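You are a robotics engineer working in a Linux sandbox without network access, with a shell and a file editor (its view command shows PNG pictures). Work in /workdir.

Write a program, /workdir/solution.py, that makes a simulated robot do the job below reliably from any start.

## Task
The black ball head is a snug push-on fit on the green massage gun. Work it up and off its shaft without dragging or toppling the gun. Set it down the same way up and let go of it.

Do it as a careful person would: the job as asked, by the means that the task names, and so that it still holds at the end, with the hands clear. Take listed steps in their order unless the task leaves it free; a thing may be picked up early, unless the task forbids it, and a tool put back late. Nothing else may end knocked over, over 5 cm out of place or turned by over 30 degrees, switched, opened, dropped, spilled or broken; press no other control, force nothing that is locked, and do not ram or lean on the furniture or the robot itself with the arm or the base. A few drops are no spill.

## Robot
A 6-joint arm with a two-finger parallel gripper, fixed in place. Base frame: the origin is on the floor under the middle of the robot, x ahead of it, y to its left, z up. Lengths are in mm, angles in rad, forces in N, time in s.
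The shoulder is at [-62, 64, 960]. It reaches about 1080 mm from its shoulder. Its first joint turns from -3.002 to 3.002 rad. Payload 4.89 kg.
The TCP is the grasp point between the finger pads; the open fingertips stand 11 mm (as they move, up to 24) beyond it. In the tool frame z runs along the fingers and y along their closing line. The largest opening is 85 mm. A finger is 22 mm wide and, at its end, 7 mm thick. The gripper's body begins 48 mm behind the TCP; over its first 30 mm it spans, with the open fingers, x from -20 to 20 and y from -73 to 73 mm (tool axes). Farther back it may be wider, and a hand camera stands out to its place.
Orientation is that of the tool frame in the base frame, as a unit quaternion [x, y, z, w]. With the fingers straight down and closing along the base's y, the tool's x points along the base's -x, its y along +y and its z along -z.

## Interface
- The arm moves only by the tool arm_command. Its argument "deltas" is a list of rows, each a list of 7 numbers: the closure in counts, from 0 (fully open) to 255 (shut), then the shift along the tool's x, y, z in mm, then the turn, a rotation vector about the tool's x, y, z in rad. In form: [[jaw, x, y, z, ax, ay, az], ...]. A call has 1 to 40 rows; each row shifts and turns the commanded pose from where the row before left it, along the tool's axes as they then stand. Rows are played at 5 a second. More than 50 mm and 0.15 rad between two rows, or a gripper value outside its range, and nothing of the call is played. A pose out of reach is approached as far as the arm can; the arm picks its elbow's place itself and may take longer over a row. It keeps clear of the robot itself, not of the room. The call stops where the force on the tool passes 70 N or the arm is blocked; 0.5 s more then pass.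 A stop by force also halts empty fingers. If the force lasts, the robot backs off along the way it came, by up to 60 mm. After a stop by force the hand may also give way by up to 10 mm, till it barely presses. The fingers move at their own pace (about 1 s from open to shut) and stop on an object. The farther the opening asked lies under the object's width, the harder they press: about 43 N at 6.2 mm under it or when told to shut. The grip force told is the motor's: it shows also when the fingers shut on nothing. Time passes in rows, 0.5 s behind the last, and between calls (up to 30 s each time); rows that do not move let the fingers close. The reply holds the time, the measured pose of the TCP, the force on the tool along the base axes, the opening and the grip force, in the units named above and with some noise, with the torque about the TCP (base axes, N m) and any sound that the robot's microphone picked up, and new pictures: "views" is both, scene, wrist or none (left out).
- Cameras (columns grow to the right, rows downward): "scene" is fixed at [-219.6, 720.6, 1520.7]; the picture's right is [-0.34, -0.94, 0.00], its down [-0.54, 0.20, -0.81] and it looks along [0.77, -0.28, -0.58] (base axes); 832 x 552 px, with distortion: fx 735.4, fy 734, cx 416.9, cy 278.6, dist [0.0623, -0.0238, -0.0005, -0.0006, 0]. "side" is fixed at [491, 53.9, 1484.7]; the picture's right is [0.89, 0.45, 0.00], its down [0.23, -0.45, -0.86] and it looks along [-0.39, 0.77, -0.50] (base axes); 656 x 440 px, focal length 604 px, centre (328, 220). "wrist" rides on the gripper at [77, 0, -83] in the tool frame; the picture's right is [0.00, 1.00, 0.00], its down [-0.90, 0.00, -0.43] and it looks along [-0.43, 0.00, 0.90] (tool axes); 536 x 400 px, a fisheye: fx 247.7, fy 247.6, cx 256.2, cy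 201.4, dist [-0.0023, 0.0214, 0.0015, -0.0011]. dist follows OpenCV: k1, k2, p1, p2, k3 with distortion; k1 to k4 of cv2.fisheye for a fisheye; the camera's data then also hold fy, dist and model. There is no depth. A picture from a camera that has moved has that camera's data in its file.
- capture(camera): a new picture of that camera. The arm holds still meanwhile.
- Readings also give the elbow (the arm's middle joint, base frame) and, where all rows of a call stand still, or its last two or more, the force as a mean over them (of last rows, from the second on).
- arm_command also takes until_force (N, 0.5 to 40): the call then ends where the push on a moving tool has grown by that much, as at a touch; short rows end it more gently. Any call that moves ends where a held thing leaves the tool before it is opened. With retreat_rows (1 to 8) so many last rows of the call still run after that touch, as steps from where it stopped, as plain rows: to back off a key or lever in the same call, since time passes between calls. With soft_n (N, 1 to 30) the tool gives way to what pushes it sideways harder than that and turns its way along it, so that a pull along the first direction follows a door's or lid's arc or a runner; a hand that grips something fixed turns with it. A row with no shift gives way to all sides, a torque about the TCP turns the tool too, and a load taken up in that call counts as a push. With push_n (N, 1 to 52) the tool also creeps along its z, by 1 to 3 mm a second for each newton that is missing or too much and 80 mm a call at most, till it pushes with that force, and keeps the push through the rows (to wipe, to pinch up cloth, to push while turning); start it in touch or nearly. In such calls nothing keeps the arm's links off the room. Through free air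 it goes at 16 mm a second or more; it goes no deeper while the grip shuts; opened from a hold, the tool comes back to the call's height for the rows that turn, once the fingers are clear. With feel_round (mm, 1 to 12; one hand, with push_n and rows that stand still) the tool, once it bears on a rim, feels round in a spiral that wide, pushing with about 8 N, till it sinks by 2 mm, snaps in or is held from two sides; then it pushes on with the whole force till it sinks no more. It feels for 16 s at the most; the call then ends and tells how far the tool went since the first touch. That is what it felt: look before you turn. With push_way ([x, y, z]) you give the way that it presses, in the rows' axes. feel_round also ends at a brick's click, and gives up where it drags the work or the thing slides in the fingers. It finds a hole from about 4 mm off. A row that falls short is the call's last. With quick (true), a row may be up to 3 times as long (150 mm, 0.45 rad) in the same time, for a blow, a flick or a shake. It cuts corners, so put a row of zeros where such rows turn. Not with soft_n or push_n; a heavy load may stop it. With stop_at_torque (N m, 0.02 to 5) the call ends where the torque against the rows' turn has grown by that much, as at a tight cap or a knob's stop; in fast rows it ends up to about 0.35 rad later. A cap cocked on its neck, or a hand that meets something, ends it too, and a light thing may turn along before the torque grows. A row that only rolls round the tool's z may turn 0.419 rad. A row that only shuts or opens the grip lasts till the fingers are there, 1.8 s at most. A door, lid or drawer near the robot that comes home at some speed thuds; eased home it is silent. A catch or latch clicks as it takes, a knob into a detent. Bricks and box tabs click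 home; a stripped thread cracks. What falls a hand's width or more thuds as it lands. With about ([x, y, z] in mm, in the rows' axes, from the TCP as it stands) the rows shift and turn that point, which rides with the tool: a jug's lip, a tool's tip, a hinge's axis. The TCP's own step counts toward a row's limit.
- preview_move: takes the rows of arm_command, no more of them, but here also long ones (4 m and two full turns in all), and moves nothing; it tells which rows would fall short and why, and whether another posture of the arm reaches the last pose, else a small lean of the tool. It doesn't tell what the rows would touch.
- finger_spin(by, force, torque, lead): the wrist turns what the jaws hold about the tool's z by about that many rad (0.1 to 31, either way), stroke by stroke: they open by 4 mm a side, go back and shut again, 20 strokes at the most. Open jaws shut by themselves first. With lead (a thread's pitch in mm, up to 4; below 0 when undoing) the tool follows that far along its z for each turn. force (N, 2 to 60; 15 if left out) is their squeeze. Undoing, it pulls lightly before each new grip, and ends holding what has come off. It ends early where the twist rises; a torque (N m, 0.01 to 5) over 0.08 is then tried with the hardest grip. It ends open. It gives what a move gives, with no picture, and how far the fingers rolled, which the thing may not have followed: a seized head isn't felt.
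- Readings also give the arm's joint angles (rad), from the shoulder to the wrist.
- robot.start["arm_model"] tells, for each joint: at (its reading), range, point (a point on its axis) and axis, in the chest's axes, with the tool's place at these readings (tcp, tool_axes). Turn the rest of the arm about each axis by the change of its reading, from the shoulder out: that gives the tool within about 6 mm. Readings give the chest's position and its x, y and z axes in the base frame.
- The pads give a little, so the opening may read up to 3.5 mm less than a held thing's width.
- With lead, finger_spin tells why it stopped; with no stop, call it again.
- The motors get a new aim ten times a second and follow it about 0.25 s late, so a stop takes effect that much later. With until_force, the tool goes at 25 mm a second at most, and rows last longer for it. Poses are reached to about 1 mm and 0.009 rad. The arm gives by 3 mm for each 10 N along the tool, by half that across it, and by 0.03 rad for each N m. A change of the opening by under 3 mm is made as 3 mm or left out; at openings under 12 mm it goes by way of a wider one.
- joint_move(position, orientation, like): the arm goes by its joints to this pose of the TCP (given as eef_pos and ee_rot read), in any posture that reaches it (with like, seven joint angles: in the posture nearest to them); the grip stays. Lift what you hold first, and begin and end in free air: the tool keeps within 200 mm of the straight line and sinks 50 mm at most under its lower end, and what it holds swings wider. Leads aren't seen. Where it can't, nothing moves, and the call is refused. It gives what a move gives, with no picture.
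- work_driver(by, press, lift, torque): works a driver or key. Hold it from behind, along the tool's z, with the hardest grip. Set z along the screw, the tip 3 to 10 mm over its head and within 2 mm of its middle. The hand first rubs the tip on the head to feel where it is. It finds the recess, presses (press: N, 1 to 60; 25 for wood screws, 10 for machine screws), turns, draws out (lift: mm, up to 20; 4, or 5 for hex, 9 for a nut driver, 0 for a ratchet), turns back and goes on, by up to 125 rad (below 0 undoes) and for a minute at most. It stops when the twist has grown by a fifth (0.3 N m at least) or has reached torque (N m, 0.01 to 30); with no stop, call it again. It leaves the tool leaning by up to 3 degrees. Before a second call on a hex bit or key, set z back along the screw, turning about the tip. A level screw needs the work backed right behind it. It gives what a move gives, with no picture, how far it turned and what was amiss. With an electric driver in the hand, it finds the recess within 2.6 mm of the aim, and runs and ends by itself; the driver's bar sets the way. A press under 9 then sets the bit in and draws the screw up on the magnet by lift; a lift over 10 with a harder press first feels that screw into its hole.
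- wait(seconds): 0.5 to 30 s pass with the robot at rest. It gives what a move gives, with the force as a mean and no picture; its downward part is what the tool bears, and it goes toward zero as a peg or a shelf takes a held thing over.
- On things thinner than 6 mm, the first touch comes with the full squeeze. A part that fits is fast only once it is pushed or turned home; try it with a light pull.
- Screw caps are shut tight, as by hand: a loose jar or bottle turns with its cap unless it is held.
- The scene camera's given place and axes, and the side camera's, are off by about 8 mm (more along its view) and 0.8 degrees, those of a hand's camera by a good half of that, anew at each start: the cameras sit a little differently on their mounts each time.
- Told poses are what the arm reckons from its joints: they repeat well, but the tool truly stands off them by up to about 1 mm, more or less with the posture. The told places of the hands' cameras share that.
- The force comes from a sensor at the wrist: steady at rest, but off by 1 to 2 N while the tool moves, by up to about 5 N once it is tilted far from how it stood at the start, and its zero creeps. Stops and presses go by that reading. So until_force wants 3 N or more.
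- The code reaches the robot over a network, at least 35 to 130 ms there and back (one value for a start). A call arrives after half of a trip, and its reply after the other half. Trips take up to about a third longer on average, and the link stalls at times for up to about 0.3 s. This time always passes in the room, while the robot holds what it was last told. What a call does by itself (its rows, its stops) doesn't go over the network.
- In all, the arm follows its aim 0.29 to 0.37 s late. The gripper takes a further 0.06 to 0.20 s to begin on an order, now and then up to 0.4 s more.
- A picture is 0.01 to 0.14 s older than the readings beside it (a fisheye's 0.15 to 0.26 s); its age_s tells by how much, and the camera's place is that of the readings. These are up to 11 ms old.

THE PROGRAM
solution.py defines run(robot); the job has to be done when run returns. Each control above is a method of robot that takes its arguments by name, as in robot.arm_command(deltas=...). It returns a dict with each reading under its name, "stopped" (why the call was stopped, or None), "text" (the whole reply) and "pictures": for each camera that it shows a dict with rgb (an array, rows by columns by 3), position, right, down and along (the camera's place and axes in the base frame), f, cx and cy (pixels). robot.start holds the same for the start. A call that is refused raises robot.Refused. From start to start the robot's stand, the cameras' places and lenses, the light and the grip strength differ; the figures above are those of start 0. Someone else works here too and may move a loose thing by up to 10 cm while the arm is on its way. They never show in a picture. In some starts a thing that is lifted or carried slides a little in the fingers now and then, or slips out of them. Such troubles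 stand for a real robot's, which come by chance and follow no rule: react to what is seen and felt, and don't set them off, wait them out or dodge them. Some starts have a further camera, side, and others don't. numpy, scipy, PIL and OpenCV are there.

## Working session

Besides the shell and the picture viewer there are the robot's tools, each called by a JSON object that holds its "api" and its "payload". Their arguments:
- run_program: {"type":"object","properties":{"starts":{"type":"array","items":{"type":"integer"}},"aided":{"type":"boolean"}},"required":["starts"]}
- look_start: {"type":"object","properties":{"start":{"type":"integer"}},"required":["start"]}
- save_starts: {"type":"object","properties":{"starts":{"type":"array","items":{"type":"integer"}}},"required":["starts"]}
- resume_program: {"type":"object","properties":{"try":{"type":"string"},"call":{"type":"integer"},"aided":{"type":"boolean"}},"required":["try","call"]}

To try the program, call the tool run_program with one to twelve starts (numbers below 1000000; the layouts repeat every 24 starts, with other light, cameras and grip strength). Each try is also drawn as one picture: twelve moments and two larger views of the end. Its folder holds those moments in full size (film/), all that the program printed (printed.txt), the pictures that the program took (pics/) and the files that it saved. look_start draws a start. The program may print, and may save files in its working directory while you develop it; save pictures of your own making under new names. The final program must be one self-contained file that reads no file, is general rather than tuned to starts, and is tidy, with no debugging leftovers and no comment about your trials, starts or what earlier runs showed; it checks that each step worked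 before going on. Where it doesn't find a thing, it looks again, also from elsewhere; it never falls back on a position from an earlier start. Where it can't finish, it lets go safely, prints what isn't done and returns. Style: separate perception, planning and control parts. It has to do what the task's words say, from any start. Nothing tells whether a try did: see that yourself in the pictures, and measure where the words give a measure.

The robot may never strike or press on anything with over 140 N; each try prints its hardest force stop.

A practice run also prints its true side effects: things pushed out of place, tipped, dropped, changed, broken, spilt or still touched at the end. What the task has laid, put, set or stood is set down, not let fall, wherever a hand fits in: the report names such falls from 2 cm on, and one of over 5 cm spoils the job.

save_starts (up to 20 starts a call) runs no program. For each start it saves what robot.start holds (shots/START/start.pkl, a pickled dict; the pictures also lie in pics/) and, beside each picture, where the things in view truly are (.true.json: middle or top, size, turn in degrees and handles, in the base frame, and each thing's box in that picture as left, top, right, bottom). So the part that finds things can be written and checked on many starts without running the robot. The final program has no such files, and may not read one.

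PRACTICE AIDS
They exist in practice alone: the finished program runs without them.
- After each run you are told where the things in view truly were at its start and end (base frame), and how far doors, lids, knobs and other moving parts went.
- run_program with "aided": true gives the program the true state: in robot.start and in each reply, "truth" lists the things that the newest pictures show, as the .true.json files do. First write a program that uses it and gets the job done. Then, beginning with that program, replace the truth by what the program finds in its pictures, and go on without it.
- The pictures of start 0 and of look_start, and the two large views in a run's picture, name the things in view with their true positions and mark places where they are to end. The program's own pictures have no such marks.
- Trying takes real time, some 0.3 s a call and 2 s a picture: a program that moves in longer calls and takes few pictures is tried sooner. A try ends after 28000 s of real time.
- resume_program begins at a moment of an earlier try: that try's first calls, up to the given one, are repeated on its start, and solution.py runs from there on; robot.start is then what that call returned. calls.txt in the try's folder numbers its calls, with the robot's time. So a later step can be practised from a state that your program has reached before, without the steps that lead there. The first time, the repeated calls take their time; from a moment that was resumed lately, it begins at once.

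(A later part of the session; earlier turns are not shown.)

```bash
cd /workdir && ls && ls dev runs && cat dev/build.sh && cat dev/p0_head.py dev/p1_see.py
```

```text
dev
pics
runs
shots
solution.py
start0
dev:
a.png
b.png
base.py
build.sh
col.py
core.py
exp1.py
exp2.py
exp3.py
exp4.py
p0_head.py
p1_see.py
p2_see.py
p3_plan.py
p4_ctl.py
p9_dev.py
sheet.py
t_coarse.py
t_hand.py
t_map.py
zoom.py

runs:
003_start0
003_start15
004_start0
005_start0
006_start1
006_start2
006_start3
006_start4
007_start1
007_start15
008_start10
008_start11
008_start12
008_start5
008_start6
008_start7
008_start8
008_start9
cd /workdir; cat dev/p0_head.py dev/p1_see.py dev/p2_see.py dev/p3_plan.py dev/p4_ctl.py > dev/core.py
if [ "$1" = dev ]; then cat dev/core.py dev/p9_dev.py $2 > solution.py; else cp dev/core.py solution.py; fi
python3 -c "import ast;ast.parse(open('/workdir/solution.py').read())"
"""Work the ball head off the massage gun and stand it on the counter.

Lengths are in mm, angles in rad, forces in N; places are in the base frame.
"""
from dataclasses import dataclass

import cv2
import numpy as np
from scipy import ndimage
from scipy.optimize import least_squares
from scipy.spatial.transform import Rotation

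UP = np.array([0.0, 0.0, 1.0])

# The head and the gun. Depths are measured down from the middle of the ball.
BALL_RADIUS = 22.0
STEM_RADIUS = 14.0
FOOT_DEPTH = 32.0
CUP_RADIUS = 18.0
CUP_DEPTH = 30.0
BODY_RADIUS = 34.0
SHOULDER_DEPTH = 72.0
GUN_HEIGHT = 154.0
PISTON_TRAVEL = 8.0

OPEN, RELEASE, SHUT = 0, 60, 255    # closures of the gripper
GRIP_LEAN = 0.3                     # outward lean of the fingers, which adds reach
GRIP_DEPTH = -3.0                   # the TCP goes this far past the middle of the ball
PULL = 4.2                          # well under the gun's weight, so that it stays down
REACH_MARGIN = 20.0
AGREEMENT = 1.5                     # lines of sight to a ball at rest meet within this


class Trouble(Exception):
    """A step did not work and the job cannot go on."""


def unit(v):
    v = np.asarray(v, float)
    return v / np.maximum(np.linalg.norm(v, axis=-1, keepdims=True), 1e-9)


# ---------------------------------------------------------------- perception

class View:
    """A picture with the geometry of its camera."""

    def __init__(self, picture):
        self.rgb = np.asarray(picture["rgb"], np.float32)
        self.origin = np.asarray(picture["position"], float)
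        self.axes = unit([picture["right"], picture["down"], picture["along"]])
        self.focal = np.array([picture["f"], picture.get("fy", picture["f"])], float)
        self.centre = np.array([picture["cx"], picture["cy"]], float)
        self.fisheye = picture.get("model") == "fisheye"
        self.dist = np.asarray(picture.get("dist", np.zeros(5)), float)
        self.colour = self._balanced(cv2.GaussianBlur(self.rgb, (0, 0), 1.2))

    @staticmethod
    def _balanced(rgb):
        """Log colours with the picture's bright grey surfaces at zero."""
        log = np.log(rgb + 4.0)
        grey = log.mean(axis=2)
        white = (grey >= np.percentile(grey, 75)) & (np.ptp(log, axis=2) < 0.35)
        unclipped = white & (rgb.max(axis=2) < 250)
        cast = np.zeros(3)
        if unclipped.sum() > 500:
            cast = np.median(log[unclipped] - grey[unclipped][:, None], axis=0)
        return (log - cast - np.percentile(grey, 95)).astype(np.float32)

    def pixels(self, points):
        """Pixel places of points; far outside the picture for those behind it."""
        local = (np.asarray(points, float) - self.origin) @ self.axes.T
        depth = np.maximum(local[..., 2], 1e-6)
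        x, y = local[..., 0] / depth, local[..., 1] / depth
        r2 = np.minimum(x * x + y * y, 1e6)
        if self.fisheye:
            angle = np.arctan(np.sqrt(r2))
            bent = angle * np.polyval([*self.dist[3::-1], 1.0], angle * angle)
            scale = bent / np.maximum(np.sqrt(r2), 1e-9)
            flat = np.stack([x * scale, y * scale], axis=-1)
            seen = angle < 1.02
        else:
            k1, k2, p1, p2, k3 = self.dist
            scale = np.polyval([k3, k2, k1, 1.0], r2)
            flat = np.stack([x * scale + 2 * p1 * x * y + p2 * (r2 + 2 * x * x),
                             y * scale + 2 * p2 * x * y + p1 * (r2 + 2 * y * y)], axis=-1)
            seen = r2 < 1.5
        return np.where(seen[..., None], flat * self.focal + self.centre, -1e4)

    def rays(self, pixels):
        """Unit vectors from the camera through pixels."""
        flat = ((np.asarray(pixels, float) - self.centre) / self.focal).reshape(-1, 1, 2)
        undistort = cv2.fisheye.undistortPoints if self.fisheye else cv2.undistortPoints
        flat = undistort(flat, np.eye(3), self.dist).reshape(-1, 2)
        return unit(np.column_stack([flat, np.ones(len(flat))])) @ self.axes

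    def sample(self, image, points, order=0):
        """Values of a one-channel image where points appear; nan out of view."""
        uv = self.pixels(points)
        return ndimage.map_coordinates(np.asarray(image, np.float32), [uv[..., 1], uv[..., 0]],
                                       order=order, cval=np.nan)

    @property
    def brightness(self):
        return self.colour.mean(axis=2)

    def black(self):
        """How much each pixel looks like black rubber, 0 to 1."""
        red, green, blue = np.moveaxis(self.colour, 2, 0)
        return (ramp(self.brightness, -0.55, -0.85) * ramp(green - red, 0.2, 0.1)
                * ramp(red - green, 0.55, 0.35) * ramp(abs(green - blue), 0.7, 0.45))

    def green(self):
        """How much each pixel looks like the gun's dull green, 0 to 1."""
        red, green, blue = np.moveaxis(self.colour, 2, 0)
        return (ramp(green - red, 0.06, 0.16) * ramp(green - red, 0.8, 0.55)
                * ramp(green - blue, -0.08, 0.02) * ramp(green - blue, 0.85, 0.65))


@dataclass
class Sighting:
    """The ball's outline in one view: a cone from the camera that grazes the ball."""
    view: View
    ray: np.ndarray
    half_angle: float
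    support: float

    @property
    def centre(self):
        return self.view.origin + self.ray * BALL_RADIUS / np.sin(self.half_angle)


def ramp(value, zero, one):
    return np.clip((value - zero) / (one - zero), 0.0, 1.0)


def across(rays):
    """Two unit vectors square to each ray: a level one and a rising one."""
    level = unit(np.cross(rays, UP) + [1e-6, 0.0, 0.0])
    return level, np.cross(level, rays)


def known_mean(values, default=0.0):
    """Mean over the last axis, leaving out nan."""
    known = ~np.isnan(values)
    total = np.where(known, values, 0.0).sum(axis=-1)
    return np.where(known.any(axis=-1), total / np.maximum(known.sum(axis=-1), 1), default)


def disc_points(view, centres, radius, turns):
    """Points on circles round the centres that face the camera."""
    level, rising = across(unit(centres - view.origin))
    return centres[:, None] + radius * (level[:, None] * np.cos(turns)[:, None]
                                        + rising[:, None] * np.sin(turns)[:, None])


def ball_score(view, centres):
    """How well a black ball at each centre explains the picture, 0 to 1."""
    turns = np.linspace(0, 2 * np.pi, 12, endpoint=False)
    inner = disc_points(view, centres, 0.78 * BALL_RADIUS, turns)
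    outer = disc_points(view, centres, 1.22 * BALL_RADIUS, turns)
    filling = np.concatenate([inner, disc_points(view, centres, 0.35 * BALL_RADIUS, turns[::3])], 1)
    black = np.nan_to_num(view.sample(view.black(), filling)).mean(axis=1)
    step = view.sample(view.brightness, outer) - view.sample(view.brightness, inner)
    contrast = known_mean(np.maximum(ramp(step, 0.1, 0.7), 0.7 * ramp(-step, 0.1, 0.6)))
    return black ** 2 * (0.2 + 0.8 * contrast)


def gun_score(view, centres):
    """How well the gun's green body, upright under each ball centre, explains the picture."""
    rays = unit(centres - view.origin)
    level, _ = across(rays)
    near = np.cross(level, UP)
    body = np.stack([centres - depth * UP + radius * (near * np.cos(turn) + level * np.sin(turn))
                     for depth, radius in ((56, 27), (76, 34), (100, 34), (122, 34), (144, 34))
                     for turn in (-0.9, -0.3, 0.3, 0.9)], axis=1)
    beside = np.stack([centres - depth * UP + side * offset * level
                       for depth, offset in ((44, 40), (SHOULDER_DEPTH, 45), (90, 47))
                       for side in (-1, 1)], axis=1)
    green = view.green()
    on_body = view.sample(green, body)
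    off_axis = np.cross(centres[:, None] - view.origin, unit(body - view.origin))
    on_body[np.linalg.norm(off_axis, axis=2) < 1.1 * BALL_RADIUS] = np.nan
    enough = ramp((~np.isnan(on_body)).sum(axis=1), 2, 6)
    return enough * known_mean(on_body) * (1 - 0.7 * known_mean(view.sample(green, beside)))


def trace_ball(view, guess):
    """Fit the ball's outline to the edges round a guessed centre."""
    turns = np.linspace(0, 2 * np.pi, 72, endpoint=False)
    planes = np.moveaxis(np.sqrt(cv2.GaussianBlur(view.rgb, (0, 0), 0.7) + 8.0), 2, 0)
    ray = unit(guess - view.origin)
    half = np.arcsin(min(BALL_RADIUS / np.linalg.norm(guess - view.origin), 0.5))
    pixel = 1.0 / view.focal[0]

    def edges(angles):
        level, rising = across(ray)
        outward = level * np.cos(turns)[:, None] + rising * np.sin(turns)[:, None]
        fan = ray * np.cos(angles)[:, None] + outward[:, None] * np.sin(angles)[:, None]
        values = np.nan_to_num([view.sample(p, view.origin + fan, 1) for p in planes], nan=0.0)
        slope = np.gradient(values, angles / pixel, axis=2)
        return outward, np.linalg.norm(slope, axis=0) * np.where(slope.sum(axis=0) > 0, 1.0, 0.5)

    for span in (0.2, 0.07):
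        angles = half * (1 + span * np.linspace(-3, 3, 97))
        outward, strength = edges(angles)
        strength = strength / (strength + 0.5)
        grow, a, b = (g.ravel()[:, None] for g in np.meshgrid(*[np.arange(-16, 17, 2)] * 3))
        index = np.rint(48 + grow + a * np.cos(turns) + b * np.sin(turns)).astype(int)
        best = strength[np.arange(len(turns)), index].sum(axis=1).argmax()
        pitch = angles[1] - angles[0]
        ray = unit(ray + pitch * (a[best] * outward[0] + b[best] * outward[len(turns) // 4]))
        half += pitch * grow[best, 0]

    support = 0.0
    for _ in range(2):
        angles = half + pixel * np.linspace(-2.5, 2.5, 41)
        outward, strength = edges(angles)
        peak = strength.argmax(axis=1)
        sharp = (peak > 0) & (peak < len(angles) - 1) & (strength.max(axis=1) > 0.15)
        if sharp.sum() < 20:
            return None
        crest = np.maximum(strength - 0.7 * strength.max(axis=1, keepdims=True), 0)[sharp]
        found = crest @ angles / crest.sum(axis=1)
        rim = ray * np.cos(found)[:, None] + outward[sharp] * np.sin(found)[:, None]
        trust = np.sqrt(np.minimum(strength.max(axis=1)[sharp], 1.5))
        weight = trust
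        for _ in range(8):
            normal = np.linalg.lstsq(rim * weight[:, None], weight, rcond=None)[0]
            ray, half = unit(normal), np.arccos(min(1 / np.linalg.norm(normal), 1 - 1e-7))
            miss = (np.arccos(np.clip(rim @ ray, -1, 1)) - half) / pixel
            weight = trust / (1 + (miss / 0.5) ** 2)
        support = (abs(miss) < 0.7).sum() / len(turns)
    return Sighting(view, ray, half, support)


def best_sighting(view, centres, score, least):
    """Trace the most promising ball centres; give the best sighting and its score."""
    best, best_score = None, least
    scores = score(centres) if len(centres) else np.zeros(0)
    for _ in range(5):
        if not scores.any():
            break
        guess = centres[scores.argmax()]
        rays = unit(centres - view.origin)
        offset = np.linalg.norm(np.cross(guess - view.origin, rays), axis=1)
        depth_ratio = np.linalg.norm(centres - view.origin, axis=1) / np.linalg.norm(guess - view.origin)
        scores = np.where((offset < 10) & (abs(np.log(depth_ratio)) < 0.17), 0.0, scores)
        sighting = trace_ball(view, guess)
        if sighting is not None:
            traced = score(sighting.centre[None])[0] * ramp(sighting.support, 0.25, 0.8)
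            if traced > best_score:
                best, best_score = sighting, traced
    return best, best_score


def dark_rays(view, stride):
    """Rays through a grid of the pixels that may belong to the ball."""
    rows, columns = np.nonzero(view.black()[::stride, ::stride] > 0.5)
    if len(rows) == 0:
        return np.zeros((0, 3))
    return view.rays(np.column_stack([columns, rows]) * stride)


def find_head_on_gun(view, plausible):
    """Sighting and score of the ball on top of the gun, among plausible centres."""
    rays = dark_rays(view, 4)
    green = view.green()
    centres = [np.zeros((0, 3))]
    for distance in np.geomspace(100, 1700, 36):
        points = view.origin + distance * rays
        points = points[plausible(points)]
        front = unit((view.origin - points) * [1, 1, 0])
        centres.append(points[view.sample(green, points - 85 * UP + BODY_RADIUS * front) > 0.3])
    return best_sighting(view, np.concatenate(centres),
                         lambda c: ball_score(view, c) * gun_score(view, c) * plausible(c), 0.1)
```

```bash
cd /workdir && cat dev/p2_see.py dev/p3_plan.py
```

```text
class HandCamera:
    """Corrects the told pose of the hand camera for how it sits on its mount."""

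    def __init__(self):
        self.shift = np.zeros(3)
        self.turn = np.zeros(3)

    def view(self, picture):
        view = View(picture)
        view.origin = view.origin + self.shift @ view.axes
        view.axes = Rotation.from_rotvec(self.turn).as_matrix().T @ view.axes
        return view

    def calibrate(self, sightings):
        """Fit the mount and the ball to sightings made with the present correction.

        Gives the ball's centre and the worst miss of a line of sight. The new
        correction is kept only where the sightings agree.
        """
        def residuals(x):
            centre, shift, turn, edge = x[:3], x[3:6], x[6:9], x[9]
            misses, sizes = [], []
            for s in sightings:
                to_ball = s.view.axes @ (centre - s.view.origin) - shift
                ray = Rotation.from_rotvec(turn).apply(s.view.axes @ s.ray)
                misses.append(np.cross(ray, to_ball))
                half = np.arcsin(min(BALL_RADIUS / np.linalg.norm(to_ball), 1.0))
                sizes.append((half - s.half_angle) * s.view.focal[0] - edge)
            return np.concatenate([np.ravel(misses) / 0.4, np.array(sizes) / 0.3,
                                   (self.shift + shift) / 3.0, (self.turn + turn) / 0.006,
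                                   [(edge - 0.4) / 0.5]])

        start = np.concatenate([sightings[-1].centre, np.zeros(7)])
        fit = least_squares(residuals, start, x_scale=[1] * 6 + [0.005] * 3 + [1])
        misses = 0.4 * fit.fun[:3 * len(sightings)].reshape(-1, 3)
        worst = np.linalg.norm(misses, axis=1).max()
        if worst < AGREEMENT:
            self.shift = self.shift + fit.x[3:6]
            self.turn = self.turn + fit.x[6:9]
        return fit.x[:3], worst


def at_height(sighting, height):
    """Where a line of sight passes a given height."""
    origin = sighting.view.origin
    return origin + sighting.ray * (height - origin[2]) / sighting.ray[2]


def bare_counter(view):
    """Mask of the pixels that show nothing but the pale counter."""
    grey = view.brightness
    slope = np.hypot(cv2.Sobel(grey, cv2.CV_32F, 1, 0), cv2.Sobel(grey, cv2.CV_32F, 0, 1)) / 8
    return (grey > -0.42) & (np.ptp(view.colour, axis=2) < 0.2) & (slope < 0.025)


class CounterMap:
    """Top view of the counter round a place: where it is bare and where things stand."""
    CELL = 4.0
    HALF = 90

    def __init__(self, views, middle):
        self.height = middle[2]
        self.corner = middle[:2] - self.CELL * self.HALF
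        index = np.moveaxis(np.indices((2 * self.HALF + 1,) * 2), 0, -1)
        self.points = np.dstack([self.corner + self.CELL * index, np.full(index.shape[:2], self.height)])
        bare = np.any([v.sample(bare_counter(v), self.points) > 0.5 for v in views], axis=0)
        labels, _ = ndimage.label(ndimage.binary_opening(bare, iterations=1))
        nearby = labels[np.linalg.norm(self.points - middle, axis=2) < 110]
        if not nearby.any():
            raise Trouble("no bare counter is in sight")
        bare = labels == np.bincount(nearby[nearby > 0]).argmax()
        counter = np.zeros(bare.shape, np.uint8)
        cv2.fillConvexPoly(counter, cv2.convexHull(cv2.findNonZero(bare.astype(np.uint8))), 1)
        self.to_edge = self._distance(np.pad(counter, 1) > 0)[1:-1, 1:-1]
        self.to_thing = self._distance(bare | (self.to_edge < 3 * self.CELL))

    def _distance(self, free):
        return ndimage.distance_transform_edt(free) * self.CELL

    def room(self, points):
        """Level distance from points to the nearest thing."""
        index = np.moveaxis((points[..., :2] - self.corner) / self.CELL, -1, 0)
        return ndimage.map_coordinates(self.to_thing, index, order=1, mode="nearest")


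def spot_is_bare(view, spot):
    """Whether the counter round a spot shows bare."""
    offsets = np.moveaxis(np.mgrid[-30:31:3, -30:31:3, 0:1], 0, -1).reshape(-1, 3)
    points = spot + offsets[np.linalg.norm(offsets, axis=1) <= 30]
    return known_mean(view.sample(bare_counter(view), points)) > 0.9


# ------------------------------------------------------------------ planning

FINGERS_DOWN = Rotation.from_quat([0.0, 1.0, 0.0, 0.0])

# Spheres (x, y, z, radius in the tool frame) that enclose the hand and its camera.
HAND = np.array([[0, 0, 0, 28], [0, 30, -10, 18], [0, -30, -10, 18], [0, 48, -55, 28],
                 [0, -48, -55, 28], [0, 0, -100, 48], [77, 0, -88, 34]], float)


def yawed(angle):
    return Rotation.from_rotvec(angle * UP)


class Reach:
    """The arm's reach, from the lengths in its model."""

    def __init__(self, start):
        model, chest = start["arm_model"], np.array(start["chest axes"], float)
        point = np.array(start["chest position"]) + np.array(model["point"]) @ chest
        tcp = np.array(start["chest position"]) + np.array(model["tcp"]) @ chest
        axis = np.array(model["axis"]) @ chest
        wrist = point[6] + axis[6] * ((point[5] - point[6]) @ axis[6])
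        upper, fore, self.wrist_link = (
            np.linalg.norm(np.cross(b - a, axis[1]))
            for a, b in ((point[1], point[3]), (point[3], point[4]), (point[4], wrist)))
        self.base = point[0]
        self.stretch = upper + fore
        self.hand_length = np.linalg.norm(tcp - wrist)
        self.side_offset = (wrist - self.base) @ axis[1]

    def spare(self, tcp, rotation):
        """How much farther the arm could stretch at these poses."""
        along = rotation.apply(UP)
        wrist = tcp - self.hand_length * along - self.base
        radius = np.maximum(np.linalg.norm(wrist[..., :2], axis=-1), abs(self.side_offset) + 1)
        swing = np.arctan2(wrist[..., 1], wrist[..., 0]) - np.arcsin(self.side_offset / radius)
        normal = np.stack([-np.sin(swing), np.cos(swing), 0 * swing], axis=-1)
        elbow_end = wrist - self.wrist_link * unit(np.cross(along, normal))
        return self.stretch - np.linalg.norm(np.cross(elbow_end, normal), axis=-1)

    def plausible(self, points):
        """Whether points lie in the arm's working space."""
        offset = points - self.base
        return ((np.linalg.norm(offset, axis=-1) < self.stretch + 330)
                & (np.linalg.norm(offset[..., :2], axis=-1) > 250) & (abs(offset[..., 2]) < 400))

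    def bearing(self, point):
        return np.arctan2(point[1] - self.base[1], point[0] - self.base[0])

    def downward(self, places, turn=0.0, lean=0.0):
        """A downward orientation that reaches all places.

        With no turn the camera is on the robot's side. The fingers lean away
        from the robot by the given lean, or by as much more as is needed.
        """
        places = np.atleast_2d(places)
        outward = yawed(self.bearing(places[0]))
        for tilt in np.arange(lean, 0.95, 0.05):
            rotation = outward * Rotation.from_rotvec([0, -tilt, 0]) * yawed(turn) * FINGERS_DOWN
            if self.spare(places, rotation).min() > REACH_MARGIN:
                return rotation
        raise Trouble("the place is out of reach")


def choose_spot(counter, reach, rotation, start, avoid):
    """A roomy place on the counter for the head, and the hand's orientation there.

    The hand only turns about the vertical, so the head stays upright.
    """
    spots = counter.points[::2, ::2].reshape(-1, 3)
    edge = counter.to_edge[::2, ::2].ravel()
    usable = (edge > 45) & (counter.room(spots) > 36)
    for bad in avoid:
        usable &= np.linalg.norm(spots - bad, axis=1) > 50
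    spots, edge = spots[usable], edge[usable]
    carried = np.column_stack([spots[:, :2], np.full(len(spots), start[2])])
    way = np.linalg.norm(carried - start, axis=1)
    best, best_merit = None, -np.inf
    for turn in np.linspace(-1.6, 1.6, 17) if len(spots) else []:
        turned = yawed(turn) * rotation
        room = (counter.room(spots[:, None] + turned.apply(HAND[:, :3])) - HAND[:, 3]).min(axis=1)
        merit = np.minimum(room, 30) + 0.15 * np.minimum(edge, 100) - 0.1 * way - 3 * abs(turn)
        merit[(room < 4) | (reach.spare(carried, turned) < REACH_MARGIN)] = -np.inf
        if merit.max() > best_merit:
            best, best_merit = (spots[merit.argmax()], turned), merit.max()
    return best
```

```bash
cd /workdir && cat dev/p4_ctl.py dev/p9_dev.py dev/sheet.py
```

```text
# ------------------------------------------------------------------- control

class Arm:
    """Moves the tool to absolute poses and keeps track of the commanded one."""

    def __init__(self, robot):
        self.robot = robot
        self.reply = robot.start
        self.jaw = OPEN
        self._adopt_measured_pose()

    @property
    def place(self):
        return np.array(self.reply["eef_pos"], float)

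    @property
    def orientation(self):
        return Rotation.from_quat(self.reply["ee_rot"])

    @property
    def upward_force(self):
        return (self.reply.get("mean force") or self.reply["ft_force"])[2]

    @property
    def holds_ball(self):
        return self.jaw == SHUT and 34 < self.reply["gripper_width"] < 48

    def _adopt_measured_pose(self):
        self.aim, self.aim_rotation = self.place, self.orientation

    def follow(self, poses, rest=0, **options):
        """Play one row for each pose, then rest rows; False if the arm did not get there."""
        rows = []
        for place, rotation in list(poses) + [poses[-1]] * rest:
            back = self.aim_rotation.inv()
            rows.append([self.jaw, *back.apply(place - self.aim).tolist(),
                         *(back * rotation).as_rotvec().tolist()])
            self.aim, self.aim_rotation = np.array(place, float), rotation
        views = options.pop("views", "none")
        for first in range(0, len(rows), 40):
            last = first + 40 >= len(rows)
            self.reply = self.robot.arm_command(deltas=rows[first:first + 40],
                                                views=views if last else "none", **options)
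            if self.reply["stopped"]:
                break
        arrived = (not self.reply["stopped"] and np.linalg.norm(self.place - self.aim) < 5
                   and (self.orientation.inv() * self.aim_rotation).magnitude() < 0.04)
        if not arrived:
            self._adopt_measured_pose()
        return arrived

    def move(self, place, rotation=None, step=25.0, rest=0, **options):
        """Go straight to a pose in rows of at most step."""
        start, start_rotation = self.aim, self.aim_rotation
        turn = np.zeros(3) if rotation is None else (start_rotation.inv() * rotation).as_rotvec()
        count = int(max(np.linalg.norm(place - start) / step, np.linalg.norm(turn) / 0.13)) + 1
        poses = [(start + share * (place - start), start_rotation * Rotation.from_rotvec(share * turn))
                 for share in np.arange(1, count + 1) / count]
        return self.follow(poses, rest, **options)

    def stay(self, rows=4, **options):
        return self.follow([(self.aim, self.aim_rotation)] * rows, **options)

    def set_jaw(self, jaw):
        self.jaw = jaw
        self.stay(8)

    def rock(self, axis, pivot, angle):
        """Tip the tool twice to either side about an axis through a pivot."""
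        tips = [Rotation.from_rotvec(share * angle * axis) for share in [0.5, 1, 0.5, 0, -0.5, -1, -0.5, 0] * 2]
        return self.follow([(pivot + tip.apply(self.aim - pivot), tip * self.aim_rotation)
                            for tip in tips], rest=4)


class Job:
    """The steps of the task, each with its check."""

    def __init__(self, robot):
        self.robot = robot
        self.arm = Arm(robot)
        self.reach = Reach(robot.start)
        self.camera = HandCamera()
        self.counter = None

    def hand_view(self):
        return self.camera.view(self.robot.capture(camera="wrist")["pictures"]["wrist"])

    def look_from(self, place, turn=0.0, lean=0.0):
        self.arm.move(place, self.reach.downward(place, turn, lean), rest=2)
        return self.hand_view()

    def find_roughly(self):
        found = [find_head_on_gun(View(p), self.reach.plausible)
                 for name, p in self.robot.start["pictures"].items() if name != "wrist"]
        sighting, _ = max(found, key=lambda f: f[1])
        return sighting.centre

    def survey(self, guess):
        sightings = []
        for height, turn, lean in ((140, 0.0, 0.0), (85, -1.4, 0.0), (85, 1.4, 0.0), (60, 0.0, GRIP_LEAN)):
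            view = self.look_from(guess + height * UP, turn, lean)
            sighting, score = find_head_on_gun(view, lambda p: np.linalg.norm(p - guess, axis=-1) < 170)
            log('sight', score, sighting.support, sighting.centre)
            sightings.append(sighting)
            guess = sighting.centre
        ball, worst = self.camera.calibrate(sightings)
        log('calib', ball, worst, self.camera.shift, self.camera.turn * 1000)
        self.counter = CounterMap([s.view for s in sightings], ball - GUN_HEIGHT * UP)
        return ball

    def grasp(self, ball):
        arm = self.arm
        rotation = self.reach.downward([ball, ball + 45 * UP], lean=GRIP_LEAN)
        grip = ball + GRIP_DEPTH * rotation.apply(UP)
        arm.move(grip - 55 * rotation.apply(UP), rotation)
        arm.move(grip, step=5, rest=2, until_force=5)
        s = trace_ball(self.hand_view(), ball)
        log('at', s and (s.support, s.centre, at_height(s, ball[2])))
        arm.set_jaw(SHUT)
        s = trace_ball(self.hand_view(), ball)
        log('gripped', s and (s.support, s.centre, at_height(s, ball[2])))

    def work_off(self, ball):
        arm = self.arm
        zero = arm.upward_force
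        bottom = arm.aim[2]
        axis = unit(np.cross(arm.aim_rotation.apply([0, 1, 0]), UP))
        arm.move(arm.aim + (PISTON_TRAVEL - 1.5) * UP, step=2, rest=4)
        last_load, angle = bottom, 0.05
        for _ in range(70):
            if not arm.holds_ball:
                return False
            pull = zero - arm.upward_force
            if pull > 2.2:
                last_load = arm.aim[2]
                arm.rock(axis, arm.aim - 25 * UP, angle)
                log('rock', pull, zero - arm.upward_force, arm.aim[2] - bottom)
                pull = zero - arm.upward_force
            if arm.aim[2] > last_load + PISTON_TRAVEL + 4:
                return True
            arm.move(arm.aim + np.clip(0.3 * (PULL - pull), -1.5, 1.5) * UP, rest=4)
        return False

    def set_down(self):
        arm = self.arm
        arm.move(arm.aim + 15 * UP, step=8, rest=2)
        s = trace_ball(self.hand_view(), arm.place)
        log('lifted', s and (s.support, s.centre - arm.place))
        spot, rotation = choose_spot(self.counter, self.reach, arm.aim_rotation, arm.aim, [])
        log('spot', spot)
        arm.move(np.append(spot[:2], arm.aim[2]), rotation, step=18, rest=2)
        view = self.hand_view()
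        s = trace_ball(view, arm.place)
        log('over', spot_is_bare(view, spot), s and (s.support, s.centre - arm.place))
        arm.move(spot + (FOOT_DEPTH + 25) * UP, step=15, rest=2)
        s = trace_ball(self.hand_view(), arm.place)
        log('low', s and (s.support, s.centre - arm.place))
        arm.move(spot + (FOOT_DEPTH - 10) * UP, step=1, until_force=4)
        arm.stay()
        s = trace_ball(self.hand_view(), arm.place)
        log('stand', s and (s.support, s.centre - arm.place), arm.place[2] - spot[2])
        arm.set_jaw(RELEASE)
        arm.move(arm.aim - 60 * arm.aim_rotation.apply(UP), step=10, rest=2)
        s = trace_ball(self.hand_view(), spot + FOOT_DEPTH * UP)
        log('left', s and (s.support, s.centre - spot))
        arm.jaw = OPEN
        arm.move(arm.aim + 100 * UP, rest=2)
        self.hand_view()


def run(robot):
    job = Job(robot)
    ball = job.survey(job.find_roughly())
    job.grasp(ball)
    if job.work_off(ball):
        job.set_down()

import pickle, traceback
np.set_printoptions(precision=1, suppress=True, linewidth=200)
_LOG = []
def log(*a):
    def f(x):
        if isinstance(x, (tuple, list)): return ' '.join(f(y) for y in x)
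        return f'{x:.2f}' if isinstance(x, float) else str(x)
    _LOG.append('## ' + f(a))
class _Rec:
    def __init__(s, r):
        s.r = r; s.start = r.start; s.Refused = r.Refused; s.rec = [('start', {}, r.start)]
    def __getattr__(s, n):
        def call(**kw):
            l = getattr(s.r, n)(**kw)
            s.rec.append((n, kw, l))
            ex = ''
            for t in l.get('truth') or []:
                if t['name'] in ('ball massage head', 'massage gun', 'massage gun piston'):
                    ex += f" |{t['name'][-4:]}{[int(v) for v in t['centre']]}" + (f"y{t['yaw']:.0f}t{t['tilt']}" if 'yaw' in t else f"n{t['now']}")
            if 'eef_pos' in l:
                _LOG.append(f"{len(s.rec)-1:3d} {n[:3]}{len(kw.get('deltas', []))} t={l.get('clock')} p={l['eef_pos']} F={l.get('mean force') or l.get('ft_force')} w={l.get('gripper_width')} g={l.get('grip_force')} {(l['stopped'] or '')[:50]}{ex} {'SOUND ' + str(l['sound']) if l.get('sound') else ''}".replace(', ', ','))
            else: _LOG.append(f"{len(s.rec)-1:3d} {n} {list(l)}{ex}")
            return l
        return call
_run = run
def run(robot):
    r = _Rec(robot)
    try:
        _run(r)
    except Exception:
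        _LOG.append(traceback.format_exc()); print(traceback.format_exc()[-500:])
    finally:
        open('log.txt', 'w').write('\n'.join(_LOG) + '\n')
        pickle.dump(r.rec, open('rec.pkl', 'wb'))
import pickle,sys,cv2,numpy as np
def sheet(imgs,cols,out,scale=1.0):
    imgs=[cv2.resize(i,None,fx=scale,fy=scale,interpolation=cv2.INTER_AREA if scale<1 else cv2.INTER_CUBIC) for i in imgs]
    h=max(i.shape[0] for i in imgs);w=max(i.shape[1] for i in imgs)
    rows=(len(imgs)+cols-1)//cols
    S=np.zeros((rows*h,cols*w,3),np.uint8)
    for k,i in enumerate(imgs):
        S[(k//cols)*h:(k//cols)*h+i.shape[0],(k%cols)*w:(k%cols)*w+i.shape[1]]=i
    cv2.imwrite(out,S[...,::-1])
if __name__=='__main__':
    cam=sys.argv[1];a,b=int(sys.argv[2]),int(sys.argv[3])
    ims=[]
    for s in range(a,b):
        d=pickle.load(open(f'shots/{s}/start.pkl','rb'))
        im=d['pictures'][cam]['rgb'].copy()
        cv2.putText(im,str(s),(10,40),0,1.3,(255,255,0),3)
        ims.append(im)
    sheet(ims,int(sys.argv[4]),sys.argv[6],float(sys.argv[5]))
```

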